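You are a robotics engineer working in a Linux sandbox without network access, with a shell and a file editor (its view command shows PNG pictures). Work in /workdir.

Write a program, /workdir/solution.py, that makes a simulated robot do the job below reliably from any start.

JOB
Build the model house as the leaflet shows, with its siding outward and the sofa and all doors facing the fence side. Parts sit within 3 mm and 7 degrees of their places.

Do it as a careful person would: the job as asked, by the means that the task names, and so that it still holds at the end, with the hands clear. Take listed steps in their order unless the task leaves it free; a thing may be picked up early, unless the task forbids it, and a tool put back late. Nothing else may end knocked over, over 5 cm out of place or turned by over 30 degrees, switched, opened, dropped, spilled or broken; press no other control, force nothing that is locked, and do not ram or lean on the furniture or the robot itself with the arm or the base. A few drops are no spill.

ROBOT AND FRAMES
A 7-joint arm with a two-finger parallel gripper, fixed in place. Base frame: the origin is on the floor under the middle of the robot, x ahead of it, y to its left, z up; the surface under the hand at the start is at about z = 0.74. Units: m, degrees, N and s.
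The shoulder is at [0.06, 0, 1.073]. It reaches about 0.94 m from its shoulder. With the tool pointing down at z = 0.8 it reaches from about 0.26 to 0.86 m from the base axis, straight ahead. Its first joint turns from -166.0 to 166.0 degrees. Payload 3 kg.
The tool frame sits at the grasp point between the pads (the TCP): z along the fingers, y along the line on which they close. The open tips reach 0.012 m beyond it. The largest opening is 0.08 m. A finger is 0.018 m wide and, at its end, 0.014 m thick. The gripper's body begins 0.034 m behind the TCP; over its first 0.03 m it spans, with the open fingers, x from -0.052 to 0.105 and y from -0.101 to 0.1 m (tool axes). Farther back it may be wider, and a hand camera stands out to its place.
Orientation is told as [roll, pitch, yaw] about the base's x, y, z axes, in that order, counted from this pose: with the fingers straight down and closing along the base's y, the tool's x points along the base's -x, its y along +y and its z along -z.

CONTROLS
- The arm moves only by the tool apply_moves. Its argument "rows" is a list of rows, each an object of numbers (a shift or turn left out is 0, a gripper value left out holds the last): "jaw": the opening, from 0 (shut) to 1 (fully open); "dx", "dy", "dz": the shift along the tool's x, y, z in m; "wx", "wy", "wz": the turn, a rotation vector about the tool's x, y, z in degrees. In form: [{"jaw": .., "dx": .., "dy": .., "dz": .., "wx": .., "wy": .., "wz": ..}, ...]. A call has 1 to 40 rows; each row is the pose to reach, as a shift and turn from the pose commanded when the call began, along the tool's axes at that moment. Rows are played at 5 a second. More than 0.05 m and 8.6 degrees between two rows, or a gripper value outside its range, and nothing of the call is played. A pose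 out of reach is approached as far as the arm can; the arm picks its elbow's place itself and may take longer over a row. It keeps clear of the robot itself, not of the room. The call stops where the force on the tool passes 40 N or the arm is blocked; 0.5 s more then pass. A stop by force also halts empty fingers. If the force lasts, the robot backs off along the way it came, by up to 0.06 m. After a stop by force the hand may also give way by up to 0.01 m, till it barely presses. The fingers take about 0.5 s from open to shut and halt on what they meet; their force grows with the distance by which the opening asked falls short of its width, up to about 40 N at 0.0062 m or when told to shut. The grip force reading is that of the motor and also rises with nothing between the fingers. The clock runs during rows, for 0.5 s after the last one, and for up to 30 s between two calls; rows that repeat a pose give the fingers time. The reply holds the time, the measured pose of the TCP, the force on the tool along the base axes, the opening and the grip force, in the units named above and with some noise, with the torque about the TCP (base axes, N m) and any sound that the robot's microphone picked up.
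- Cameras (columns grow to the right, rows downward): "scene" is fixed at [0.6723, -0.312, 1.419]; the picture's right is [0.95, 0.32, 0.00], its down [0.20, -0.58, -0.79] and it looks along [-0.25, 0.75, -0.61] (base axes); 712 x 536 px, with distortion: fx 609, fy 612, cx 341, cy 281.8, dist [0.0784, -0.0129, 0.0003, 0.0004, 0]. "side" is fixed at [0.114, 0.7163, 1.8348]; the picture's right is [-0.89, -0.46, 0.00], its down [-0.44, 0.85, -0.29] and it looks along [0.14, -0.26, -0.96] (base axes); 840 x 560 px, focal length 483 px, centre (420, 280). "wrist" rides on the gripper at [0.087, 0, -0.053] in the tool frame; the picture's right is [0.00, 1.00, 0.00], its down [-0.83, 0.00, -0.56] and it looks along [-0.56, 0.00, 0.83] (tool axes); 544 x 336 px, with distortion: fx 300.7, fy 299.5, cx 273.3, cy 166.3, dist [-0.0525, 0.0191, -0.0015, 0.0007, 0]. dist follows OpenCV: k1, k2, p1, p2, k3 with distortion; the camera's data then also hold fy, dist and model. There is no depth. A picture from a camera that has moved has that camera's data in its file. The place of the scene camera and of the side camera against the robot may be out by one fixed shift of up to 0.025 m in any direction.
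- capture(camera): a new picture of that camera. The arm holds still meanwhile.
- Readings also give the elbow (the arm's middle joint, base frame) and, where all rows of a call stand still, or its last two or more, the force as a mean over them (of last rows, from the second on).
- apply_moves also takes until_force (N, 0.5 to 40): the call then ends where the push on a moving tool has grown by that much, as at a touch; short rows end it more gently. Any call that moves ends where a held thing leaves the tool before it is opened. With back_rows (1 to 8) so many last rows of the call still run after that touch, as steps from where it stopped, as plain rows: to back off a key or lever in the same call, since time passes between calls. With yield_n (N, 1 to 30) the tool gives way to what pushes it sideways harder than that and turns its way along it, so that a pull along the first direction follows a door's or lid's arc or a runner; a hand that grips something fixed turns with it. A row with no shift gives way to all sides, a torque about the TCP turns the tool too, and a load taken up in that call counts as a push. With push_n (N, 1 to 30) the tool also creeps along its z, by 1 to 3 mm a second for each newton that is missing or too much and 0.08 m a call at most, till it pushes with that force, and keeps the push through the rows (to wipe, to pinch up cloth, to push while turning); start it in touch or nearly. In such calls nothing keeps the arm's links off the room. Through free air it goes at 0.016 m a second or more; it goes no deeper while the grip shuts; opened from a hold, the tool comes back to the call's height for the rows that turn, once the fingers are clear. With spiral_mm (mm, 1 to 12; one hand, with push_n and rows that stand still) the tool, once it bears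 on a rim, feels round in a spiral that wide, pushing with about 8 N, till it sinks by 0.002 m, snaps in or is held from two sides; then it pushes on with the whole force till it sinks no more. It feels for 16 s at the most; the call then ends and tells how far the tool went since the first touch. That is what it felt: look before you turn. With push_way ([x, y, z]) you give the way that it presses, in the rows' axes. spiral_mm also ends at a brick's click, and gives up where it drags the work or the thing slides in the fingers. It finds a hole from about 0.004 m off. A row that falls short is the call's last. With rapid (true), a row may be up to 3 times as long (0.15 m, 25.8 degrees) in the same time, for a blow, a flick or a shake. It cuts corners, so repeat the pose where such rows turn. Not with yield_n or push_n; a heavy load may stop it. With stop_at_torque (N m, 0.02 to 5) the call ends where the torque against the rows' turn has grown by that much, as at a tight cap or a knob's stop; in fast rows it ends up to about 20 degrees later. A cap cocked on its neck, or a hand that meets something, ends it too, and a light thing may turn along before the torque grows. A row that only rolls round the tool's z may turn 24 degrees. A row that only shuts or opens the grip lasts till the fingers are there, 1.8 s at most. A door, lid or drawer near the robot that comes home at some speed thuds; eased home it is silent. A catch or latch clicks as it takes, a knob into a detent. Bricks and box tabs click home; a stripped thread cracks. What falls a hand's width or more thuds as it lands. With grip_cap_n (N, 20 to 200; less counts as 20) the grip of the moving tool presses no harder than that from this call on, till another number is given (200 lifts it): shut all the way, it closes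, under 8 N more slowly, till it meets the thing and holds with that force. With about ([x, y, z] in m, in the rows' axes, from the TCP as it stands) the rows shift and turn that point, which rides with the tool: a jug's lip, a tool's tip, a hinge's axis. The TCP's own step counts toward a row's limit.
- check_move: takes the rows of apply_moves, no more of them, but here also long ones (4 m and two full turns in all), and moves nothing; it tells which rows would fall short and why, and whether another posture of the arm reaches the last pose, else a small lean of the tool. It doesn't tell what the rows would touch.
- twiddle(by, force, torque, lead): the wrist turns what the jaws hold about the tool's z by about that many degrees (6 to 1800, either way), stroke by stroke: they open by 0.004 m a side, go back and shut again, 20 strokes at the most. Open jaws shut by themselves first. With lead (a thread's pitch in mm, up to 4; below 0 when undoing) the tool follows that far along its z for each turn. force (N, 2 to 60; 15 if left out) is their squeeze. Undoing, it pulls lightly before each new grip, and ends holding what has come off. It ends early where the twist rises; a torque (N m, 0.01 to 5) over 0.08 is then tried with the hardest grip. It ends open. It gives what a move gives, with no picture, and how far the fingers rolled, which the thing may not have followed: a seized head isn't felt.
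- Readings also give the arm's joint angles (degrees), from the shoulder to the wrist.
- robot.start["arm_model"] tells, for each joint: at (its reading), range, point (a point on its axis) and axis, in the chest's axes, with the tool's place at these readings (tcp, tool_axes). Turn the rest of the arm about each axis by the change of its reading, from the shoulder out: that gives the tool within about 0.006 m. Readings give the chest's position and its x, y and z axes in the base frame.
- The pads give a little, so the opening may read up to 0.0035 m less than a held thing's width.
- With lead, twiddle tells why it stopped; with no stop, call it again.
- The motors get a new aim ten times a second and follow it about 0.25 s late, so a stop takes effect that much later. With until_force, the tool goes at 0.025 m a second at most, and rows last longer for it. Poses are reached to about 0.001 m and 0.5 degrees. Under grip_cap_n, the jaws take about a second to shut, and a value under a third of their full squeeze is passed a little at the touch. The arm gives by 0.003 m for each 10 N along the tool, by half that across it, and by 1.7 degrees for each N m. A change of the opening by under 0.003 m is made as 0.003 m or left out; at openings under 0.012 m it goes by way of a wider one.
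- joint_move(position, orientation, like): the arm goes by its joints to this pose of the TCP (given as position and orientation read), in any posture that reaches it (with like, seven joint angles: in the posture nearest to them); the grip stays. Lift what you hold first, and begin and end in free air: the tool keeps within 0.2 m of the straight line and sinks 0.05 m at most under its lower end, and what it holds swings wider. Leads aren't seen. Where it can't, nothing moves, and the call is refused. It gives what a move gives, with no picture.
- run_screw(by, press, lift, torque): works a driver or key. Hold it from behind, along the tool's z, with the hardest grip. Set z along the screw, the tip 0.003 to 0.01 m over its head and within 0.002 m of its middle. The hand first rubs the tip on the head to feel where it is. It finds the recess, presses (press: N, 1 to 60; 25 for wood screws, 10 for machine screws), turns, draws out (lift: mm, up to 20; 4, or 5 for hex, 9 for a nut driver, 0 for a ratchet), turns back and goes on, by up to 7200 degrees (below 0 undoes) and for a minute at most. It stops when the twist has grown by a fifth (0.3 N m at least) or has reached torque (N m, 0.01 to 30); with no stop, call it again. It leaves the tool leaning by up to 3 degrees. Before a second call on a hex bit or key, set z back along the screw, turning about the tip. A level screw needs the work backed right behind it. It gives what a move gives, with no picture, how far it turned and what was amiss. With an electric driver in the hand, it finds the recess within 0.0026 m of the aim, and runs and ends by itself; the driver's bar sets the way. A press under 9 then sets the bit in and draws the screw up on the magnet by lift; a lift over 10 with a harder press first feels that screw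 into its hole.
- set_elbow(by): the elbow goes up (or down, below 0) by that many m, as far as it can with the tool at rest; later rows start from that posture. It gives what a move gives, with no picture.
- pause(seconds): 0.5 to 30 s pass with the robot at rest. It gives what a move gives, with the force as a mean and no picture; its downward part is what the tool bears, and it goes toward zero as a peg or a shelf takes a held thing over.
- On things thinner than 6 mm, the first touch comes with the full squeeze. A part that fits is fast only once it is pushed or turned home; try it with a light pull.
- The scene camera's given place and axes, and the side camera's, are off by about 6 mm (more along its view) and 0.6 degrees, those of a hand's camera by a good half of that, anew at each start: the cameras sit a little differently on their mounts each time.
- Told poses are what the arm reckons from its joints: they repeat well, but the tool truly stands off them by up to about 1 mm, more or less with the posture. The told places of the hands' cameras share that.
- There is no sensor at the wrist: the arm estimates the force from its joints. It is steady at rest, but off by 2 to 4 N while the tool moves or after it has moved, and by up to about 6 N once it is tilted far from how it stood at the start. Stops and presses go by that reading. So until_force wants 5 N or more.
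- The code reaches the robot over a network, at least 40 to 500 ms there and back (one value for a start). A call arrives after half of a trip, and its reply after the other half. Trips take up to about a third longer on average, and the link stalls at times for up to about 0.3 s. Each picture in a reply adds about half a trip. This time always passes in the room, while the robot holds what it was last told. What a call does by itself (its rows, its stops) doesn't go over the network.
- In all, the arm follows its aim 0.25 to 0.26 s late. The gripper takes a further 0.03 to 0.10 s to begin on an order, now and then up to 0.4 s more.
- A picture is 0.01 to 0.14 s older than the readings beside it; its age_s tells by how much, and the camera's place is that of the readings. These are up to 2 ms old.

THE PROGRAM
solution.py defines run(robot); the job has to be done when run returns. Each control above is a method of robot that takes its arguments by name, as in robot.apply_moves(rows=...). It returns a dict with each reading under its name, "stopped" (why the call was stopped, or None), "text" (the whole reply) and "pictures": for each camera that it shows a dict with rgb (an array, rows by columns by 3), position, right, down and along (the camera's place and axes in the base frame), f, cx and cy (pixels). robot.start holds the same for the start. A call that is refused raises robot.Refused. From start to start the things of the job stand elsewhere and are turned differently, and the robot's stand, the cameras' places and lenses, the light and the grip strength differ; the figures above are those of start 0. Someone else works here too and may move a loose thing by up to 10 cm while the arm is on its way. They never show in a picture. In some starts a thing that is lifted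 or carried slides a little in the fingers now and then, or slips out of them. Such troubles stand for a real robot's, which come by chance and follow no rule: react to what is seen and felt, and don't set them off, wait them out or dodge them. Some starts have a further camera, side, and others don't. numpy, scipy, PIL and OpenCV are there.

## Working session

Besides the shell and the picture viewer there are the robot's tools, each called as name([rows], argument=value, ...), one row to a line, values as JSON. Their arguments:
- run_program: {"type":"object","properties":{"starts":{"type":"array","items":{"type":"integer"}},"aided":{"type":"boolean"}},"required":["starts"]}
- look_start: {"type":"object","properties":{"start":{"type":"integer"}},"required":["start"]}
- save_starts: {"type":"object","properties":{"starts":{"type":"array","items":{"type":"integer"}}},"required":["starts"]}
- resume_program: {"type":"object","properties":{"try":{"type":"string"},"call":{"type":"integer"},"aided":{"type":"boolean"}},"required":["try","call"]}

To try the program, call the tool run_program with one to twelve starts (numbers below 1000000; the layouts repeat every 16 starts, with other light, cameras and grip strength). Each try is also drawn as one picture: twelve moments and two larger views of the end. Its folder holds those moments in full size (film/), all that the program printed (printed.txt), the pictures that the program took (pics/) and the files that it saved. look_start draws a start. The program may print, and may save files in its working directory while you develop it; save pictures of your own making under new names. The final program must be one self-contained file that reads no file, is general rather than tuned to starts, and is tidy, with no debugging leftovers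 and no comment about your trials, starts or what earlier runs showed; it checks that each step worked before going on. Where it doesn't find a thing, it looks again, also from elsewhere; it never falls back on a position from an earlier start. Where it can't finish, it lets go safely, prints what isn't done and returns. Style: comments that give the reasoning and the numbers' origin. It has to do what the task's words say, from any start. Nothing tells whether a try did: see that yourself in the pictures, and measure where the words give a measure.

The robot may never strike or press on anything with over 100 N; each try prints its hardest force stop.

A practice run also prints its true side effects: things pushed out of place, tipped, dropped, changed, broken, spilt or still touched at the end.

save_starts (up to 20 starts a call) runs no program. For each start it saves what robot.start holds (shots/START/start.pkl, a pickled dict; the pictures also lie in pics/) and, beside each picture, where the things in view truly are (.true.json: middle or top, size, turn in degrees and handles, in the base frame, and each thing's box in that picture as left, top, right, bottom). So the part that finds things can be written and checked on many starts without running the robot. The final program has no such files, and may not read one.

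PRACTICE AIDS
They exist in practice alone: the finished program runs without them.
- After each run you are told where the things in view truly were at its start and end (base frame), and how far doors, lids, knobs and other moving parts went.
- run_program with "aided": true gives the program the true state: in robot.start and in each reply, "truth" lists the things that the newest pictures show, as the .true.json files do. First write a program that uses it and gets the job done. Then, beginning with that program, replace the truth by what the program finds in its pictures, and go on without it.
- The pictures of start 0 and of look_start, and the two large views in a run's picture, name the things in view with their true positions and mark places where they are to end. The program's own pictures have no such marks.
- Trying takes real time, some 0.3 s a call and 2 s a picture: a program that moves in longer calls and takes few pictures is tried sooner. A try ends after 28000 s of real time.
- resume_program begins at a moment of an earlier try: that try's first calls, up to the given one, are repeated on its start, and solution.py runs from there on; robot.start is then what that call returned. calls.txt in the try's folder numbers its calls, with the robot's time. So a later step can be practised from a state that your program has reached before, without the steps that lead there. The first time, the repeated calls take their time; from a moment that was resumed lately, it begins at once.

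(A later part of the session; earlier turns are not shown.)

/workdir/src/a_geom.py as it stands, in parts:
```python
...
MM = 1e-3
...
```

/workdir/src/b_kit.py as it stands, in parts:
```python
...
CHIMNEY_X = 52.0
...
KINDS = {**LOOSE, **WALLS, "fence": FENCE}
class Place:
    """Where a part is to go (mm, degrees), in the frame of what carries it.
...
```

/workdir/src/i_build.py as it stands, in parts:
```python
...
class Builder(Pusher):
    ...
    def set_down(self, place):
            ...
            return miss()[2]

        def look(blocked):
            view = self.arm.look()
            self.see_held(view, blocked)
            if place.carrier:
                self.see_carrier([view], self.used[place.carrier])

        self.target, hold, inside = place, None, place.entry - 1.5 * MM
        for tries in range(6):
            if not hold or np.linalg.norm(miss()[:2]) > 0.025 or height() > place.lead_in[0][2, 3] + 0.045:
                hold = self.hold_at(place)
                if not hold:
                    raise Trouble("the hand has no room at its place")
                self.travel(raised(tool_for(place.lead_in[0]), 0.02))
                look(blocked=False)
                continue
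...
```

View /tmp/a.png

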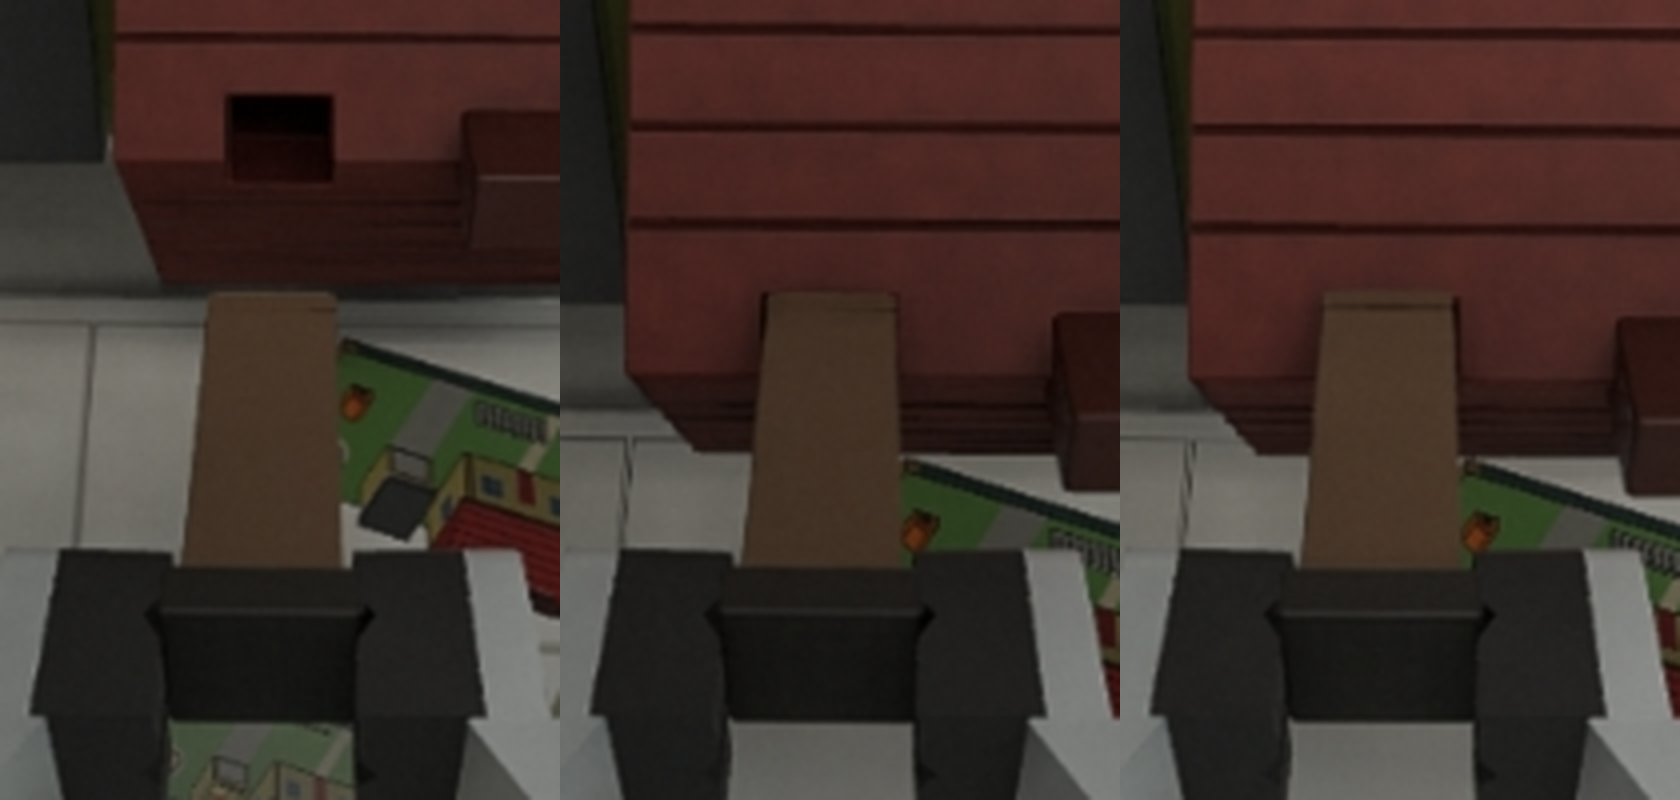

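```bash
cd /workdir && sed -n 160,200p src/b_kit.py; sed -n 270,345p src/b_kit.py; cat src/e_arm.py
```

```text
    s = Shape().solid(box(140, 100, (0, 8)), "wood", step=12)
    s.solid(box(50, 12, (8, 26)), "wood", bevel=0.8, step=8)
    for x in (-63, 63):
        s.loop(circle(x, 0, 6.6, 8, 16), Z)
    return s.finish()


ROOF_RIDGE, ROOF_EAVE = 44.0, 1.3
CHIMNEY_X = 52.0


def make_house_roof():
    def slope(y):
        return ROOF_RIDGE - abs(y) * (ROOF_RIDGE - ROOF_EAVE) / 56

    ends = [(x, y, slope(y)) for x in (-75, 75) for y in (-56, 0, 56)]
    s = Shape().solid(np.r_[rect(0, 0, 150, 112, 0), ends], "red", step=12,
                      edges=lambda a, b: a[1] != 0 or b[1] != 0)
    s.solid(box((-43, 27), 12, (slope(6), 56)), "red", bevel=1.2, edges=above(slope(6)), step=8)
    half = 7.6
    for side in (-1, 1):
        normal = (0, side * (ROOF_RIDGE - ROOF_EAVE), 56)
        rim = [(CHIMNEY_X + i * half, side * j * half, slope(j * half))
               for i, j in ((-1, 0), (-1, 1), (1, 1), (1, 0))]
        for a, b in zip(rim, rim[1:]):
            s.line(a, b, normal)
    return s.finish()


def make_chimney():
    s = Shape().solid(box(14, 14, (0, 39)), "brick", bevel=0.5, edges=lambda a, b: min(a[2], b[2]) < 1)
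    return s.solid(box(17, 17, (39, 43)), "dark", bevel=0.5).finish()


def make_garage():
    s = Shape().solid(box(48, 66, (0, 44)))
    s.loop(rect(0, 0, 38, 56, 44), Z)
    on_front(s, -33, 0, 38, 4, 36, "grey")
    for side in (-1, 1):
        s.spots([(side * 24, y, z) for y in (-24, -8, 8, 24) for z in (10, 22, 34)], side * X, "yellow")
        s.spots([(side * 21.5, y, 44) for y in (-24, -8, 8, 24)], Z, "yellow")

BASE = kind(make_base(), ("green",), 360)
RACK, FULL_RACK = kind(make_rack(), ("slate",), 360), kind(make_rack(loaded=True), ("slate",), 360)
TABLE_TOP = kind(make_table(), ("table",), 360)
LEAFLET, SURROUNDINGS = make_leaflet(), make_surroundings()
LOOSE = {   # the large and plain ones first: each one found narrows the search for the rest
    "house roof": kind(make_house_roof(), ("red",), 360, [(box((-43, 27), 12, (40, 56)), "y")]),
    "attic floor": kind(make_attic(), ("wood",), 180, [(box(50, 12, (8, 26)), "xy")]),
    "garage": kind(make_garage(), ("yellow",), 360, [(box(48, 66, (0, 44)), "xy")]),
    "garage roof": kind(make_garage_roof(), ("dark",), 180, [(box(54, 72, (0, 9)), "xy")]),
    "pool": kind(make_pool(), ("water",), 0, [(box(6, 50, (0, 20)), "y")]),
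    "sofa": kind(make_sofa(), ("blue",), 360, [(box(44, 20, (0, 19)), "x"), (box(44, 20, (0, 17)), "y")]),
    "doghouse": kind(make_doghouse(), ("orange",), 360, [(box(22, 28, (0, 20)), "x"), (box(20, 28, (0, 24)), "y")]),
    "chimney": kind(make_chimney(), ("brick", "dark"), 90,
                    [(box(17, 17, (39, 43)), "y"), (box(14, 14, (0, 39)), "y"), (box(14, 14, (0, 43)), "z")]),
    "heater": kind(make_heater(), ("steel",), 0, [(box(6, 18, (0, 39)), "y"), (box(6, 6, (0, 47)), "z")]),
}
WALLS = {"end wall": wall_kind(96, [0], peg=True), "door wall": wall_kind(119, [-37, 37], door=True),
         "window wall": wall_kind(119, [-37, 0, 37])}
FENCE = kind(make_fence(), ("white",), 180, [(box(76, 4.5, (0, 28)), "xy"), (box(50, 4.5, (-TAB_DEEP, 28)), "z")])
KINDS = {**LOOSE, **WALLS, "fence": FENCE}


class Place:
    """Where a part is to go (mm, degrees), in the frame of what carries it.

    entry: how far above its place the part is when it starts to fit in.
    lead_in: the way down to there, as (shift along the part, height, tilt).
    rest: the pose in which it is let go at that spot, the one it settles in, and how unwelcome
    that is as a stop on the way.
    """

    def __init__(self, carrier, at, entry, lead_in=(), rest=(np.eye(4), np.eye(4), 1.5)):
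        self.carrier, self.entry = carrier, entry * MM
        self.rest, self.settled, self.cost = rest
        self.seat = max(2 * MM, 0.3 * self.entry) if entry else 12 * MM   # from here it drops home by itself
        self.at = flat(*np.multiply(at[:3], MM), at[3])
        self.lead_in = [shift(x * MM, 0, z * MM) @ turn(Y, tilt)
                        for x, z, tilt in [*(lead_in or [(0, entry + 12, 0)]), (0, entry + 3, 0)]]


class Step:
    def __init__(self, name, part, *place):
        self.name, self.shape, self.place = name, KINDS[part], Place(*place)


# A long wall has only 0.5 mm a side between the end walls, but these can lean outward a little.
# So one corner dips in first and pushes its end wall aside, which makes room for the other.
BETWEEN_WALLS = [(-2.5, WALL_HIGH + 14, 4), (-2.5, WALL_HIGH, 4), (2, WALL_HIGH, 4), (2, WALL_HIGH - 5, 0),
                 (0, WALL_HIGH - 9, 0)]

# The leaflet's steps 2 to 8. Within a step the lower part comes first, to leave the hand room.
STEPS = [
    Step("sofa", "sofa", "base", (-93, 43, -5, 0), 5),
    Step("heater", "heater", "base", (-41, 49, -7, 0), 7),
    Step("left wall", "end wall", "base", (HOUSE_X - 63, HOUSE_Y, 0, -90), TAB_DEEP),
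    Step("right wall", "end wall", "base", (HOUSE_X + 63, HOUSE_Y, 0, 90), TAB_DEEP),
    Step("door wall", "door wall", "base", (HOUSE_X, HOUSE_Y - 45, 0, 0), TAB_DEEP, BETWEEN_WALLS),
    Step("window wall", "window wall", "base", (HOUSE_X, HOUSE_Y + 45, 0, 180), TAB_DEEP, BETWEEN_WALLS),
    Step("garage", "garage", "base", (40, 45, -5, 0), 5),
    Step("attic floor", "attic floor", "base", (HOUSE_X, HOUSE_Y, WALL_HIGH, 0), 7.5),
    Step("garage roof", "garage roof", "garage", (0, 0, 44, 0), 8),
    Step("house roof", "house roof", "attic floor", (0, 0, 8, 0), 18),
    Step("pool", "pool", "base", (124, 52, -5, 0), 5),
    Step("doghouse", "doghouse", "base", (124, -45, -5, 0), 5),
    Step("chimney", "chimney", "house roof", (CHIMNEY_X, 0, 26, 0), 18),
    Step("right fence", "fence", "base", (-28, -88, 0, 0), TAB_DEEP),
    Step("left fence", "fence", "base", (-122, -88, 0, 0), TAB_DEEP),
]
# ---------------------------------------------------------------- the arm

DOWN = pose(rot=np.diag([-1.0, 1.0, -1.0]))   # the tool at orientation [0, 0, 0]
# From the arm model: the shoulder, the two long links with their elbow offset,
# and the way from the TCP back and aside to the wrist's middle joint.
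SHOULDER = np.array([0.06, 0.0, 1.073])
UPPER_ARM, FOREARM, ELBOW_ASIDE, WRIST_BACK, WRIST_ASIDE = 0.316, 0.384, 0.0825, 0.207, 0.088
# The elbow is straight at 27 degrees; 40 keeps 5 mm of reach in hand.
JOINT_RANGES = np.array([(-164, 164), (-99, 99), (-164, 164), (40, 174),
                         (-164, 164), (-33, 179), (-209, 119)], float)


def dot(a, b):
    return (a * b).sum(-1, keepdims=True)


def signed_angle(a, b, axis):
    return np.degrees(np.arctan2(dot(np.cross(a, b), axis), dot(a, b)))


def reach_for(tools):
    """For one pose or many: the joint angles with the elbow straight up, the wrist and its hinge."""
    along = tools[..., :3, 2]
    flange = tools[..., :3, 3] - WRIST_BACK * along - SHOULDER
    upper, fore = np.hypot(UPPER_ARM, ELBOW_ASIDE), np.hypot(FOREARM, ELBOW_ASIDE)
    lead1, lead2 = np.arctan2(ELBOW_ASIDE, UPPER_ARM), np.arctan2(ELBOW_ASIDE, FOREARM)
    forearm = unit(flange * [1, 1, 0])
    # The wrist's offset lies in the plane of forearm and tool, which depends on it in turn.
    for _ in range(5):
        aside = unit(forearm - dot(forearm, along) * along)
        aside *= np.sign(dot(aside * [1, 1, 0], flange))
        wrist = flange - WRIST_ASIDE * aside
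        span, out = np.sqrt(dot(wrist, wrist)), unit(wrist * [1, 1, 0])
        bend = np.arccos(np.clip((span ** 2 - upper ** 2 - fore ** 2) / (2 * upper * fore), -1, 1)) + lead1 + lead2
        lift = np.arccos(np.clip((span ** 2 + upper ** 2 - fore ** 2) / (2 * span * upper), -1, 1))
        lean = np.arccos(wrist[..., 2:] / span) - lift - lead1
        forearm = np.sin(lean + bend) * out + np.cos(lean + bend) * Z
    hinge = np.cross(aside, along)
    angles = [signed_angle(X, out, Z), np.degrees(lean), 0 * lean, np.degrees(bend),
              signed_angle(np.cross(Z, out), hinge, forearm), signed_angle(forearm, along, hinge),
              wrap(signed_angle(-aside, tools[..., :3, 0], along) + 45) - 45]
    return np.concatenate(angles, -1), wrist + SHOULDER, hinge


def joint_room(angles):
    """How many degrees the tightest joint has left."""
    return np.minimum(angles - JOINT_RANGES[:, 0], JOINT_RANGES[:, 1] - angles).min(-1)


def bearing(point):
    return np.degrees(np.arctan2(point[1] - SHOULDER[1], point[0] - SHOULDER[0]))


def stance(tool):
    """The tool's twist and lean (two angles) against the arm's own direction.

    The twist is counted so that it never runs through the last joint's stop.
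    """
    rot = turn(Z, -bearing(tool[:3, 3])) @ tool @ DOWN
    roll = reach_for(tool)[0][6]
    twist = wrap(np.degrees(np.arctan2(rot[1, 0] - rot[0, 1], rot[0, 0] + rot[1, 1])) + roll) - roll
    return np.r_[twist, np.degrees(step_of(rot @ turn(Z, -twist))[3:5])]


def with_stance(point, angles):
    lean = from_step(np.radians([0, 0, 0, angles[1], angles[2], 0]))
    return pose(point) @ turn(Z, bearing(point)) @ lean @ turn(Z, angles[0]) @ DOWN


def swing(a, b):
    """Poses on the way from a to b: straight, but bent round the robot where it is near."""
    near = min(0.30, *(np.linalg.norm((t[:3, 3] - SHOULDER)[:2]) for t in (a, b)))
    first, last = stance(a), stance(b)
    count = int(max(apart(a, b)[0] / 0.025, np.abs(last - first).max() / 10)) + 1
    out = [a]
    for share in np.arange(1, count + 1) / count:
        point = (1 - share) * a[:3, 3] + share * b[:3, 3] - SHOULDER
        point[:2] *= max(1, near / np.linalg.norm(point[:2]))
        out.append(with_stance(point + SHOULDER, first + share * (last - first)))
    return out


def between(a, b, share):
    return a @ from_step(share * step_of(inv(a) @ b))


class Trouble(Exception):
    """A step went wrong; the next try starts from what is seen then."""


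class Arm:
    """Moves the tool through poses, and keeps the last readings.

    Rows count from the commanded pose, which is never told. It is reckoned as the aim,
    with a Kalman filter that learns from the readings in free air.
    """
    ROW_SHIFT, ROW_TURN = 0.045, 8.0   # just under the limits for a row
    # The joints stick, so the tool stops about this far from its aim (m and radians).
    SCATTER = np.diag([0.4 * MM] * 3 + [np.radians(0.2)] * 3) ** 2

    def __init__(self, robot):
        self.robot, self.skew, self.gripping = robot, np.eye(4), False
        self.note(robot.start)
        self.aim, self.doubt = self.at, self.SCATTER
        # The camera's told place agrees with the readings in height, unless it is off along its view.
        first = View(robot.start["pictures"]["wrist"])
        self.told_ahead = (first.tool - self.at)[2, 3] / first.told[2, 2]

    def note(self, reply):
        rot = Rotation.from_euler("xyz", reply["orientation"], degrees=True).as_matrix()
        self.at = self.skew @ pose(reply["position"], rot) @ DOWN
        self.width, self.joints = reply["grip_width"], np.array(reply["joint angles"])
        self.stopped = reply["stopped"]

    def play(self, poses, opening=None, **options):
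        """One call; tells whether the tool got to the last pose."""
        start = self.aim
        steps = [step_of(inv(start) @ p) for p in poses]
        rows = [dict(zip(("dx", "dy", "dz", "wx", "wy", "wz"), map(float, np.r_[s[:3], np.degrees(s[3:])])))
                for s in steps]
        for row in rows if opening is not None else ():
            row["jaw"] = float(np.clip(opening / FULL_OPENING, 0, 1))
        try:
            self.note(self.robot.apply_moves(rows=rows, **options))
        except self.robot.Refused as refusal:
            raise Trouble(f"a move was refused ({refusal})") from refusal
        there = not self.stopped and apart(self.at, poses[-1])[0] < 6 * MM
        if self.stopped and "row's line" in self.stopped:
            line = [between(a, b, share) for a, b in zip([start, *poses], poses) for share in np.linspace(0, 1, 21)]
            self.aim = min(line, key=lambda p: np.linalg.norm((p - self.at)[:3, 3]))
        else:
            self.aim = poses[-1] if there else self.at
        carry = carry_over(pose((start - self.aim)[:3, 3]))
        self.doubt = carry @ self.doubt @ carry.T + self.SCATTER * ([0.05] * 3 + [0.002] * 3 if there else 0.5)
        if self.gripping and (self.width < 2 * MM or "left the tool" in (self.stopped or "")):
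            self.gripping = False
            raise Trouble("it slipped out of the fingers")
        return there

    def learn(self):
        """Corrects the aim by a reading in free air."""
        gain = self.doubt @ np.linalg.inv(self.doubt + self.SCATTER)
        error = gain @ np.r_[(self.at - self.aim)[:3, 3], step_of(self.at @ inv(self.aim))[3:]]
        self.aim = pose(self.aim[:3, 3] + error[:3], (from_step(error) @ self.aim)[:3, :3])
        self.doubt = self.doubt - gain @ self.doubt

    def go(self, path, opening=None, row=ROW_SHIFT, **options):
        """Follows a list of poses, starting and ending gently; tells whether it got there."""
        path = [self.aim, *path]
        sizes = [apart(a, b) for a, b in zip(path, path[1:])]
        marks = np.cumsum([0] + [max(d / row, angle / self.ROW_TURN, 1e-6) for d, angle in sizes])
        ease = np.ones(int(marks[-1]) + 3 if marks[-1] > 1 else 1)
        if len(ease) > 4:
            ease[[1, -2]] = 0.7
        if len(ease) > 2:
            ease[[0, -1]] = 0.35
        poses = []
        for mark in np.cumsum(ease) / ease.sum() * marks[-1]:
            k = min(np.searchsorted(marks, mark), len(sizes)) - 1
            poses.append(between(path[k], path[k + 1], (mark - marks[k]) / (marks[k + 1] - marks[k])))
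        while poses:
            # Rotation vectors count from the call's first pose, so a call turns by less than half a turn.
            count = next((i for i, p in enumerate(poses[:40]) if apart(self.aim, p)[1] > 170), 40)
            if not self.play(poses[:count], opening, **options):
                return False
            poses = poses[count:]
        if not options:
            self.learn()
        return True

    def grip(self, opening, **options):
        self.gripping = False
        self.play([self.aim], opening, **options)

    def feel_down(self, push, width):
        """Presses straight down and feels round in a spiral for the way in."""
        self.play([self.aim] * 3, push_n=push, spiral_mm=width / MM, push_way=(-self.aim[2, :3]).tolist())
        self.aim = self.at

    def raise_elbow(self):
        """Over many moves the elbow creeps aside, where it could meet the leaflet or a joint's stop."""
        if abs(self.joints[2]) > 45:
            self.note(self.robot.set_elbow(by=0.2))
            self.doubt = self.doubt + self.SCATTER
            self.learn()

    def jump(self, tool):
        """Goes by the joints, into the posture with the elbow up; tells whether it could."""
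        angles = Rotation.from_matrix((tool @ DOWN)[:3, :3]).as_euler("xyz", degrees=True)
        try:
            self.note(self.robot.joint_move(position=tool[:3, 3].tolist(), orientation=angles.tolist(),
                                            like=reach_for(tool)[0].tolist()))
        except self.robot.Refused:
            return False
        self.aim, self.doubt = self.at, self.SCATTER
        return not self.stopped

    def look(self):
        """A picture. Its told place and the readings differ by a nearly steady shift of about 1 mm;
        the readings are brought into the pictures' frame."""
        view = View(self.robot.capture(camera="wrist")["pictures"]["wrist"], self.width, self.told_ahead)
        change = pose(0.4 * (view.tool - self.at)[:3, 3])
        self.skew, self.at, self.aim = change @ self.skew, change @ self.at, change @ self.aim
        return view


def aimed(target, heading, dip, distance):
    """The tool pose whose camera looks at a point, along a heading and this far below level."""
    own_dip = np.degrees(np.arcsin(TOLD_MOUNT[2, 2]))
    tool = turn(Z, heading) @ turn(Y, dip - own_dip) @ DOWN
    return pose(target - apply(tool @ TOLD_MOUNT, distance * Z)) @ tool
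```

```bash
cd /workdir && ls dev; cat dev/build.py; cat dev/hooks.py 2>/dev/null | head -220
```

```text
bench
bench.py
build.py
cal008.pkl
crop.py
data.py
ed.py
explib.py
geo.py
held.py
heldtest.py
hooks.py
kin.py
land
landstat.py
lg.sh
lg2.sh
lint.py
mc.py
mcdrag.py
mont.py
phys.py
pv.py
replay.py
retrace.py
room.py
show.py
slips.py
st.py
tv.py
why.py
x_drag.py
x_drag2.py
x_drop.py
x_exp1.py
x_exp2.py
x_finger.py
x_log.py
x_one.py
x_push.py
x_resume.py
x_survey.py
"""build.py [final] [state=RUN:N] [extra dev modules]: concatenates src modules (+ logging unless final) into solution.py"""
import sys,os,glob,base64
parts=[open(f).read().strip('\n') for f in sorted(glob.glob('/workdir/src/*.py'))]
args=sys.argv[1:]
if 'final' not in args:
    parts.append(open('/workdir/dev/x_log.py').read().replace('#HOOKS',open('/workdir/dev/hooks.py').read()))
    for m in args:
        if m.startswith('state='):
            r,n=m[6:].split(':'); f=sorted(glob.glob(f"/workdir/runs/{r}*/st/{int(n):03d}_*.pkl"))[-1]; print(f)
            parts.append('import base64\n_STATE=pickle.loads(base64.b64decode(%r))\n'%base64.b64encode(open(f,'rb').read())+open('/workdir/dev/x_resume.py').read())
        else: parts.append(open(f'/workdir/dev/{m}.py').read())
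open('/workdir/solution.py','w').write('\n\n\n'.join(parts)+'\n')
compile(open('/workdir/solution.py').read(),'solution.py','exec')
_wrap(Surveyor, 'candidates', after=lambda s, r, c, v, name, *a: L('cand', name, [_F(f) for f in r]))
_wrap(Surveyor, 'confirm', after=lambda s, r, c, v, f: L('  confirm', f.body.name, r is not None))
_wrap(Surveyor, 'calibrate', after=lambda s, r, c: L('calibrated', fmt(inv(TOLD_MOUNT) @ s.sight.mount), 'table %.4f' % s.table, _vs_truth(s.things['base'], s)))
_wrap(Surveyor, 'survey', after=lambda s, r, c: (L('surveyed', [(_sn(b.shape), round(wrap(yaw_of(b.at) - yaw_of(s.things['rack'].at)))) for b in s.things.values() if 'wall' in b.name]), _dump(s, 'survey')))
_wrap(Arm, 'jump', before=lambda s, *a: L('GO ROUND'))
def _lean(t): return np.degrees(np.arccos(-t[2, 2] * 0.99999)) * (1 if t[2, 0] > 0 else -1)
def _leg(s, leg, *a):
    g = leg.grasp; t = leg.start.at @ leg.take.like @ g.tool
    L('TAKE' if g.square is g else 'TAKE PINCH', leg.start.name, 'c%.1f w%.0f a%d at %s lean %.0f j7 %.0f up %s' % (leg.cost, g.width / MM, g.area, np.round(g.tool[:3, 3] / MM), _lean(t), reach_for(t)[0][6], np.round(leg.start.at[2, :3], 2)))
_wrap(Builder, 'take', before=_leg, after=lambda s, r, c, leg, *a: L('  taken w %.1f off %s' % (s.arm.width / MM, fmt(s.held.at @ leg.grasp.tool))))
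def _sd(s, place):
    h = s.hold_at(place)
    if h and place.carrier in (None, 'rack') or h and abs(_lean(s.goal(place) @ h.like @ s.leg.grasp.tool)) > 5: L('  TO', place.carrier, np.round(place.at[:2, 3] / MM), 'up', np.round(place.rest[2, :3], 2), 'lean %.0f' % _lean(s.goal(place) @ h.like @ s.leg.grasp.tool))
_wrap(Builder, 'set_down', before=_sd)
_wrap(Builder, 'do', before=lambda s, step: _dump(s, 'do_' + step.name.replace(' ', '_')))
_wrap(Tracker, 'see_part', after=lambda s, r, c, v, n: (L('  see_part', _F(r), fmt(inv(s.things[n].at) @ r.body.at), _vs_truth(r.body, s)), _dump(s, 'part')))
_wrap(Tracker, 'see_stand', before=lambda s, v, n: (s.things[n], _S['n']), after=lambda s, r, c, v, n: L('  see_stand' if c[1] == _S['n'] else '  STAND SOUGHT', n, _F(s.sight.judge(v, s.things[n], s.others(n))), fmt(inv(c[0].at) @ s.things[n].at)))
_wrap(Finder, 'locate', after=lambda s, r, c, *a, **k: _S.setdefault('found', []).append(r[0]))
def _seen(s, r, c, v, n, p):
    back, *rest = _S['found']; f = max(rest, key=lambda f: f.merit + LEAD / 2 * s.sits(f.body, p))
    L('  PLACED' if r else '  NOT PLACED', n, _F(f), 'v%d back%+.2f' % (len(v), back.merit - f.merit), fmt(inv(s.things[n].at) @ f.body.at), _vs_truth(f.body, s)); len(v) <= 2 and _dump(s, 'placed')
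_wrap(Tracker, 'seen_at', before=lambda *a: _S.update(found=[]), after=_seen)
def _after_go(s, r, c, path, opening=None, row=0, **o):
    if o.get('until_force'): L('  push%d' % o['until_force'], 'ok' if r else 'STOP', 'at-end %s F %s' % (np.round((s.at[:3, 3] - path[-1][:3, 3]) * 1000, 1), s.force))
_wrap(Arm, 'go', after=_after_go)
_wrap(Tracker, 'see_held', before=lambda s, v, blocked: s.held, after=lambda s, r, c, v, blocked: (L('  see_held', _F(s.sight.judge([v], s.held, s.others(c.name))), fmt(s.held.at @ inv(c.at)), 'MOVED' if np.abs(apply(s.held.at, c.shape.hull) - apply(c.at, c.shape.hull)).max() > 0.002 else '', _vs_truth(s.held.moved(s.arm.at @ s.held.at), s)), _dump(s, 'held')))
_wrap(Arm, 'feel_down', before=lambda s, *a: s.at, after=lambda s, r, c, *a: L('  SPIRAL', np.round((s.at - c)[:3, 3] * 1000, 1), fmt(inv(c) @ s.at)))
_wrap(Surveyor, 'fences_on', after=lambda s, r, c, *a: L('  fences_on', [_F(f) for f in r]))
_wrap(Surveyor, 'walls_on', after=lambda s, r, c, *a: L('  walls_on', [_F(f) for f in r]))
_wrap(Arm, 'look', after=lambda s, r, c: setattr(r, 'n', _S['n']))
def _traced(sight, r, c, views, body, others, ground, hints, entry):
    b = _S['b']; L('  trace', body.name, _F(r), np.round(apply(r.body.at, body.shape.middle), 3), 'up', np.round(r.body.at[2, :3], 2), _vs_truth(r.body, b))
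    _dump(b, 'trace', views=[(v.n, v.opening) for v in views], old=(body.name, _sn(body.shape), body.at), corner=ground.corner, span=len(ground.low) * CELL / 2, hints=hints, entry=entry, result=r.body.at)
_wrap(Tracer, 'trace', after=_traced)
_wrap(Builder, '__init__', after=lambda s, r, c, robot: _S.update(b=s))
_wrap(Builder, 'finish', after=lambda s, r, c: (L('DONE', len(s.done), 'MB', __import__('resource').getrusage(0).ru_maxrss // 1024), _dump(s, 'end')))
_print = print
def print(*a, **k):
    if 'file' not in k: L('PRINT', *a)
    _print(*a, **k)
_wrap(Pusher, 'pull_rack', before=lambda s: s.things['rack'].at, after=lambda s, r, c: np.abs(c - s.things['rack'].at).max() > 0 and L('PULLED', np.round((s.things['rack'].at - c)[:3, 3] / MM)))
_wrap(Builder, 'make_room', before=lambda s, part, home: (L('MAKE ROOM', part.name), _dump(s, 'room')))
_wrap(Pusher, 'plan_push', after=lambda s, r, c, part: r and (L('PUSH', part.name, 'by', np.round(r[1] / MM), 'on top' * r[2], 'stance', np.round(stance(r[0]))), _dump(s, 'push')))
_wrap(Arm, 'note', after=lambda s, r, c, reply: setattr(s, 'force', np.array(reply['ft_force'])))
```

```bash
cd /workdir && sed -n 1,160p src/b_kit.py; sed -n 200,268p src/b_kit.py
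```

```text
# ---------------------------------------------------------------- the kit
# All sizes are in mm, measured once on close pictures of the parts. A part's frame has z up,
# its origin in the middle of the face it rests on when built in, and its front (siding, door,
# seat) toward -y. The base's origin is the middle of its lawn, with the fence side toward -y.

HOUSE_X, HOUSE_Y = -75.0, 35.0
WALL_HIGH, TAB_DEEP = 62.0, 8.0


def above(z):
    return lambda a, b: max(a[2], b[2]) > z + 0.01


def on_front(s, y, cx, wide, z0, z1, paint=None):
    """A painted rectangle on a face that looks toward -y."""
    s.loop(np.array([(cx - wide / 2, y, z0), (cx + wide / 2, y, z0),
                     (cx + wide / 2, y, z1), (cx - wide / 2, y, z1)]), -Y)
    if paint:
        s.spots([(cx + i * wide, y, z0 + k * (z1 - z0))
                 for i in (-0.25, 0, 0.25) for k in (0.25, 0.5, 0.75)], -Y, paint)


def lawn_map():
    """The base's paints every 5 mm: fine enough to tell a fallen wall from the wooden floors."""
    points = np.array(list(itertools.product(range(-165, 166, 5), range(-105, 106, 5), (0, -10))), float)
    paints = np.where(points[:, 2] < 0, "wood", "green")
    for paint, middle, size, is_round in [
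            ("grey", (HOUSE_X, -59), (16, 92), False), ("grey", (40, -47), (44, 116), False),
            ("grey", (124, 52), 64, True), ("wood", (124, 52), 51, True),
            ("wood", (HOUSE_X, HOUSE_Y), (133, 96), False),
            ("wood", (40, 45), (49, 67), False), ("wood", (124, -45), (23, 29), False)]:
        paints[np.linalg.norm((points[:, :2] - middle) / size, 2 if is_round else np.inf, axis=1) <= 0.5] = paint
    return points * MM, paints


def make_base():
    s = Shape().solid(box(330, 210, (-20, 0)), edges=lambda a, b: min(a[2], b[2]) > -1)
    hx, hy = HOUSE_X, HOUSE_Y
    for opening in [(hx, hy - 45, 95.8, 6.7), (hx, hy + 45, 95.8, 6.7),
                    (hx - 63, hy, 6.7, 72.8), (hx + 63, hy, 6.7, 72.8),
                    (-122, -88, 51.2, 5.7), (-28, -88, 51.2, 5.7),
                    (40, 45, 49.2, 67.2), (124, -45, 23.2, 29.2), (-93, 43, 45.2, 21.2)]:
        s.loop(rect(*opening, 0), Z)
    for ring in [(124, 52, 51.2), (124, 52, 64.3), (-41, 49, 19.2)]:
        s.loop(circle(*ring, 0, 48), Z)
    for x, y in ((hx - 8, -14), (hx + 8, -14), (18, 11), (62, 11)):   # path and driveway
        s.line((x, -105, 0), (x, y, 0), Z)
    s.spots([(x, y, 0) for x in (-155, -110, -40, 5, 80, 155) for y in (-70, -40)], Z, "green")
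    s.spots([(x, y, 0) for x in (-155, 5, 80) for y in (10, 50, 95)], Z, "green")
    s.spots([(x, y, 0) for x in (-120, -95, -70, -45) for y in (10, 68)], Z, "wood")
    s.spots([(40, y, 0) for y in (-85, -55, -25, -5)], Z, "grey")
    s.spots([(40, 30, 0), (40, 60, 0), (124, 52, 0), (124, -45, 0)], Z, "wood")   # the recesses' floors
    s.finish().paint_map = lawn_map()
    return s


def make_table():
    """Its origin is the middle of its top, with the robot toward -y."""
    s = Shape().solid(box(1200, 700, (-25, 0)), bevel=2, edges=lambda a, b: min(a[2], b[2]) > -1)
    s.spots([(x, -330, 0) for x in range(-550, 551, 100)], Z, "table")
    s.spots([(x, y, 0) for x in (-580, 580) for y in range(-300, 100, 100)], Z, "table")
    return s.finish()


def make_surroundings():
    """In the table's frame: the wall with its brochure rack, the water cooler and the dispenser."""
    s = Shape()
    for x, y in (((-900, 900), (290, 500)), ((-900, -620), (-150, 290)), ((650, 900), (150, 290))):
        s.solid(box(x, y, (0, 1000)), edges=False)
    return s.finish()


RACK_WALL_SLOTS = [(0, y) for y in (-67.5, -22.5, 22.5, 67.5)]
RACK_FENCE_SLOTS = [(x, 135.5) for x in (-45, 45)]


def make_rack(loaded=False):
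    """Its origin lies on its top, midway between the two middle wall slots."""
    s = Shape().solid(box(176, (-89, 157), (-18, 0)), edges=above(-18))
    s.spots([(x, y, 0) for x in (-80, -68, 68, 80) for y in range(-80, 100, 30)], Z, "slate")
    s.spots([(x, y, 0) for x in (-70, -25, 25, 70) for y in (110, 150)], Z, "slate")
    for x, y in () if loaded else RACK_FENCE_SLOTS:
        s.loop(rect(x, y, 51.2, 5.7, 0), Z)
    for (_, y), side in itertools.product(() if loaded else RACK_WALL_SLOTS, (-3.35, 3.35)):
        s.line((-36, y + side, 0), (36, y + side, 0), Z)
    for _, y in RACK_WALL_SLOTS if loaded else ():
        s.solid(box(96, (y - 3, y + 3), (0, WALL_HIGH)), edges=lambda a, b: a[0] != b[0] and a[2] > 0)
        s.spots([(x, y, WALL_HIGH) for x in range(-42, 43, 12)], Z, "wood")
    return s.finish()


def make_leaflet():
    """A board that leans back from its foot, with all the room under it counted as solid."""
    lean = turn(X, 60)
    face = apply(lean, rect(0, 155, 424, 310, 0)) + 2 * Z
    s = Shape().solid(np.r_[face, face * [1, 1, 0], rect(0, 90, 424, 180, 0)], edges=False)
    s.loop(face, lean[:3, 2])
    s.loop(apply(lean, rect(102, 45.5, 108, 69, 0)) + 2 * Z, lean[:3, 2])   # the view from above
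    printed = {"green": [(60, 27), (90, 27), (132, 20), (150, 40), (-62, 38), (-85, 22)],
               "red": [(60, 48), (60, 68), (90, 48), (90, 68), (-120, 72), (-105, 68)],
               "paper": [(x, y) for x in (-185, -25, 25, 185) for y in (25, 60)]}
    for paint, places in printed.items():
        s.spots(apply(lean, [(x, y, 0) for x, y in places]) + 2 * Z, lean[:3, 2], paint)
    return s.finish()


def make_wall(long, windows, door=False, peg=False):
    s = Shape().solid(box(long, 6, (0, WALL_HIGH)))
    s.solid(box(long - 24, 6, (-TAB_DEEP, 0)), edges=False)
    for x in windows:
        on_front(s, -3, x, 22.5, 22.5, 47.5, "glass")
    if door:
        on_front(s, -3, 0, 19, 0, 45, "door")
    if peg:
        s.solid(drum(5, WALL_HIGH, WALL_HIGH + 7.5, 12), edges=False)
    along = np.linspace(-long / 2 + 5, long / 2 - 5, 9)
    s.spots([(x, -3, z) for x in along for z in (52, 57)], -Y, "yellow")
    s.spots([(x, -3, z) for x in along[[0, 1, 2, 6, 7, 8]] for z in (8, 15)], -Y, "yellow")
    s.spots([(x, 3, z) for x in along for z in (15, 35, 55)], Y, "wood")
    s.spots([(x, 0, WALL_HIGH) for x in along], Z, "wood")
    for side in (-1, 1):
        s.spots([(side * long / 2, 0, z) for z in (10, 25, 40, 55)], side * X, "wood")
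    return s.finish()


def make_fence():
    s = Shape().solid(box(76, 4.5, (0, 5)), "white", bevel=0.4)
    for x in range(-35, 36, 10):
        s.solid(box((x - 3, x + 3), 4.5, (5, 28)), "white", bevel=0.6, edges=above(5), step=8)
    s.solid(box(70, 3, (16, 20)), edges=False)
    s.solid(box(50, 4.5, (-TAB_DEEP, 0)), edges=False)
    return s.finish()


def make_sofa():
    s = Shape().solid(box(44, 20, (0, 14)), "blue", bevel=2,
                      edges=lambda a, b: min(a[2], b[2]) < 1 or max(a[1], b[1]) < 0)
    s.solid(box(43.6, (4, 10), (14, 26)), "blue", bevel=2, edges=above(14))
    for x in ((-21.8, -17), (17, 21.8)):
        s.solid(box(x, (-10, 4), (14, 20)), "blue", bevel=1.5,
                edges=lambda a, b: max(a[2], b[2]) > 15 and min(a[1], b[1]) < 0)
    return s.finish()


def make_heater():
    s = Shape().solid(np.r_[drum(18, 0, 39), circle(0, 0, 16.5, 41), circle(0, 0, 13, 42)], edges=False)
    for a, b in zip(circle(0, 0, 18, 0), np.roll(circle(0, 0, 18, 0), 1, axis=0)):
        out = unit(a + b)
        s.line(a, b, out, -Z, bevel=1, rim_only=True)
        s.line(a + 42 * Z, b + 42 * Z, out, Z, bevel=3.5, rim_only=True)
        s.line(a + Z, a + 39 * Z, out, apply(turn(Z, 360 / 32), out), rim_only=True)
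    for z in (10, 20, 30):
        for p in circle(0, 0, 18, z, 8):
            s.spots(p, unit(p * [1, 1, 0]), "steel")
    s.spots(circle(0, 0, 11, 42, 6), Z, "steel")
    return s.solid(drum(6, 42, 47, 16), edges=above(42)).finish()


def make_attic():
    s = Shape().solid(box(140, 100, (0, 8)), "wood", step=12)
        s.spots([(side * 21.5, y, 44) for y in (-24, -8, 8, 24)], Z, "yellow")
        s.spots([(x, side * 30.5, 44) for x in (-15, 0, 15)], Z, "yellow")
        s.spots([(side * 22, -33, 10), (side * 22, -33, 28), (side * 10, -33, 41)], -Y, "yellow")
    s.spots([(x, 33, z) for x in (-10, 0, 10) for z in (12, 20, 28)], Y, "yellow")
    # Only the shade of its hollow tells its top from its bottom.
    s.spots([(x, y, 44) for x in (-15, 0, 15) for y in (-24, -8, 8, 24)], Z, "shade")
    s.spots([(x, y, 0) for x in (-15, 0, 15) for y in (-24, -8, 8, 24)], -Z, "yellow")
    return s.finish()


def make_garage_roof():
    s = Shape().solid(box(54, 72, (0, 9)), "dark", bevel=0.5, step=10)
    s.loop(rect(0, 0, 37, 55, -8), -Z)
    s.spots([(x, y, -8) for x in range(-14, 15, 7) for y in range(-24, 25, 8)], -Z, "wood")
    return s.solid(box(37, 55, (-8, 0)), edges=False).finish()


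def make_pool():
    s = Shape().solid(drum(50, 0, 20, 48))
    s.loop(circle(0, 0, 45, 20, 48), Z)
    s.spots(np.r_[circle(0, 0, 34, 20, 12), circle(0, 0, 16, 20, 6)], Z, "water")
    s.spots(circle(0, 0, 34, 0, 6), -Z, "white")
    for p in circle(0, 0, 50, 10, 8):
        s.spots(p, unit(p * [1, 1, 0]), "white")
    return s.finish()


def make_doghouse():
    ridge = [(0, -14, 30), (0, 14, 30)]
    s = Shape().solid(np.r_[box(22, 28, (0, 20)), ridge], bevel=0.6)
    arch = [(5.2 * np.cos(a), -14, 12.3 + 5.2 * np.sin(a)) for a in np.linspace(0, np.pi, 6)]
    s.loop(np.array([(5.2, -14, 4.5), *arch, (-5.2, -14, 4.5)]), -Y)
    s.spots([(x, -14, z) for x in (-2.5, 0, 2.5) for z in (7.5, 10.5, 13.5)], -Y, "hole")
    s.spots([(0, -14, 1.5), (0, -14, 22), (-8, -14, 6), (8, -14, 6), (-8, -14, 15), (8, -14, 15)], -Y, "orange")
    s.spots([(x, 14, z) for x in (-2.5, 0, 2.5) for z in (7.5, 10.5, 13.5)], Y, "orange")
    s.spots([(x, y, 0) for x in (-6, 6) for y in (-9, 0, 9)], -Z, "orange")
    for side in (-1, 1):
        s.spots([(side * 11, y, z) for y in (-9, 0, 9) for z in (6, 14)], side * X, "orange")
        s.spots([(side * x, y, 30 - x * 10 / 11) for x in (3, 7) for y in (-9, 0, 9)],
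                unit((side * 10, 0, 11)), "orange")
    return s.finish()


def make_finger(side):
    """In the tool's axes, with its pad's face at y = 0."""
    s, mirror = Shape(), np.array([1, side, 1])
    s.solid(box(18, (0, 14.6), (-5, 12)) * mirror, edges=False)
    s.solid(np.r_[box(18, (9, 16), (-5, -4)), box(21, (17, 27), (-34, -19))] * mirror, edges=False)
    s.line(mirror * (9, 9.35, -3), mirror * (9, 9.35, 7), X)      # dark pad against white finger
    s.line(mirror * (9, 1, 10.15), mirror * (9, 8, 10.15), X)     # the pad's tip, rounded off
    s.line(mirror * (7, 8.55, -5.1), mirror * (-7, 8.55, -5.1), -Z)   # the pad's back
    s.halo = 2 * MM
    return s.finish()


def kind(shape, paints, period, grips=()):
    """Tells a shape what a search for it and a grasp on it have to know.

    paints: what to look for; period: the turn about z after which it is the same (0: round);
    grips: boxes with the axes along which the jaws may close on them.
    """
    shape.paints, shape.period, shape.grips = paints, period, grips
    shape.likes = [turn(Z, a) for a in np.arange(0, 360, period or 15)]
    return shape


def wall_kind(long, windows, **features):
    return kind(make_wall(long, windows, **features), ("yellow", "wood"), 360,
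                [(box(long, 6, (0, WALL_HIGH)), "y"), (box(long - 24, 6, (-TAB_DEEP, WALL_HIGH)), "z")])
```

```bash
cd /workdir && PYTHONPATH=. python - <<'E'
from dev.ed import *
f='src/b_kit.py'
sub(f,'''    that is as a stop on the way.
    """

    def __init__(self, carrier, at, entry, lead_in=(), rest=(np.eye(4), np.eye(4), 1.5)):
        self.carrier, self.entry = carrier, entry * MM
''','''    that is as a stop on the way.
    low_rim: like entry, for the lowest side of a hole whose rim isn't level.
    """

    def __init__(self, carrier, at, entry, lead_in=(), rest=(np.eye(4), np.eye(4), 1.5), low_rim=None):
        self.carrier, self.entry = carrier, entry * MM
        self.inside = ((low_rim or entry) - 1.5) * MM   # below this it has passed every rim
''')
sub(f,'''    def __init__(self, name, part, *place):
        self.name, self.shape, self.place = name, KINDS[part], Place(*place)
''','''    def __init__(self, name, part, *place, **details):
        self.name, self.shape, self.place = name, KINDS[part], Place(*place, **details)
''')
sub(f,'''(CHIMNEY_X, 0, 26, 0), 18),''','''(CHIMNEY_X, 0, 26, 0), 18, low_rim=12),   # its hole cuts the ridge''')
f='src/i_build.py'
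sub(f,'''self.target, hold, inside = place, None, place.entry - 1.5 * MM''','''self.target, hold, inside = place, None, place.inside''')
E
python dev/build.py && grep -h -B8 "PLACED chimney" runs/0[23]*/log.txt | grep -c "STOP"; for f in runs/0[0-3]*/log.txt; do awk '/TAKE chimney/{p=1;n=0} p&&/push/{s=s" "$0"\n"} /PLACED chimney/{if(p){printf "%s\n%s", FILENAME, s}; p=0;s=""}' $f; done | grep -v " ok " | cut -c1-120 | head -120
```

```text
40
runs/016_start10/log.txt
 [57 448s cpu10]   push5 STOP at-end [ 0.2 -0.4  2.4] F [-2.  -0.9  2. ]
runs/017_start1/log.txt
 [219 474s cpu63]   push5 STOP at-end [ 0.5 -0.3  2.2] F [0.1 2.7 1.4]
runs/017_start3/log.txt
 [220 420s cpu60]   push5 STOP at-end [ 0.  -0.1  2.4] F [-0.8  1.9 -0.3]
runs/017_start6/log.txt
runs/018_start0/log.txt
 [257 513s cpu84]   push5 STOP at-end [-0.3  0.2  2.5] F [-0.7  0.4 -1.8]
runs/018_start3/log.txt
runs/018_start5/log.txt
 [239 503s cpu64]   push5 STOP at-end [0.  0.1 2. ] F [ 1.5 -1.5 -0.8]
runs/018_start6/log.txt
 [308 580s cpu69]   push5 STOP at-end [ 0.1 -0.1  2.4] F [1.8 1.8 2.4]
runs/019_start8/log.txt
 [2025 6179s cpu2167]   push5 STOP at-end [-0.2 -0.3  3.5] F [-2.9 -0.6 -0.5]
runs/020_start14/log.txt
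 [298 787s cpu173]   push5 STOP at-end [0.1 0.4 3. ] F [-0.1  1.2 -0.4]
runs/020_start17/log.txt
 [291 771s cpu177]   push5 STOP at-end [0.  0.4 2.8] F [ 1.8 -2.2  0.7]
runs/020_start25/log.txt
 [366 1010s cpu267]   push5 STOP at-end [-0.3 -0.2  3. ] F [0.8 0.5 2.5]
runs/022_start28/log.txt
 [339 775s cpu150]   push5 STOP at-end [0.4 0.2 2.4] F [ 1.2 -0.9  1. ]
runs/022_start29/log.txt
 [306 747s cpu103]   push5 STOP at-end [0.2 0.2 3.1] F [-0.1 -0.6 -0.1]
runs/022_start31/log.txt
 [354 852s cpu170]   push5 STOP at-end [ 0.4 -0.1  2.8] F [-0.4 -0.5  2.1]
runs/022_start34/log.txt
 [302 648s cpu106]   push5 STOP at-end [0.2 0.4 3.2] F [ 0.  -0.7 -2. ]
runs/024_start196/log.txt
 [312 730s cpu149]   push5 STOP at-end [ 0.6 -0.3  2.1] F [-0.3 -2.3  0.4]
runs/024_start199/log.txt
 [362 845s cpu175]   push5 STOP at-end [ 0.1 -0.2  2.7] F [-0.2  0.3  0.1]
runs/024_start200/log.txt
 [369 843s cpu205]   push5 STOP at-end [ 0.3 -0.5  2.7] F [ 2.2 -0.4  1.8]
runs/024_start201/log.txt
 [333 782s cpu180]   push5 STOP at-end [ 0.2 -0.2  3. ] F [ 0.2 -1.2 -1.5]
runs/024_start205/log.txt
 [290 662s cpu136]   push5 STOP at-end [0.  0.5 2.5] F [ 1.7  1.2 -0.5]
runs/027_start208/log.txt
runs/027_start209/log.txt
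 [294 721s cpu110]   push5 STOP at-end [-0.1 -0.1  3. ] F [ 0.4  0.2 -2.9]
runs/027_start210/log.txt
 [291 666s cpu110]   push5 STOP at-end [ 0.1 -0.2  2.6] F [0.6 0.6 1.4]
runs/027_start211/log.txt
 [406 916s cpu178]   push5 STOP at-end [-0.1  0.4  2.7] F [ 0.3 -0.6  1.2]
runs/027_start213/log.txt
 [324 772s cpu147]   push5 STOP at-end [ 0.3 -0.3  2.3] F [ 1.4 -1.4  1.7]
runs/028_start218/log.txt
 [1045 2888s cpu623]   push5 STOP at-end [0.5 0.3 2.7] F [1.4 1.2 0.8]
runs/028_start219/log.txt
 [743 1995s cpu674]   push5 STOP at-end [ 0.  -0.5  2.8] F [1.7 0.2 1.5]
runs/028_start220/log.txt
 [948 2536s cpu682]   push5 STOP at-end [-0.1  0.3  2.6] F [ 0.2 -1.5  0.1]
runs/028_start222/log.txt
 [1168 3510s cpu2042]   push5 STOP at-end [-0.   0.1 12.9] F [3.1 0.5 3.6]
runs/033_start230/log.txt
 [616 1577s cpu372]   push5 STOP at-end [0.5 0.  2.1] F [ 0.1 -2.3  1.3]
runs/033_start231/log.txt
 [937 2228s cpu709]   push5 STOP at-end [ 0.1 -0.1 20.2] F [-2.2 -4.2 -1.5]
 [941 2248s cpu710]   push10 STOP at-end [ 0.4  0.8 18.3] F [-2.6 -3.9 -0.1]
 [944 2255s cpu710]   push5 STOP at-end [ 0.1 -0.4 10. ] F [-2.1 -3.8 -0.5]
 [946 2258s cpu711]   push10 STOP at-end [ 0.1 -0.3  9.8] F [-2.1 -4.1 -0.4]
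runs/033_start232/log.txt
 [970 2535s cpu545]   push5 STOP at-end [-0.5  0.7  2.7] F [-1.4  0.3  3.1]
runs/033_start233/log.txt
 [792 2009s cpu384]   push5 STOP at-end [-0.2  0.   3. ] F [-1.6 -1.3  0.7]
```

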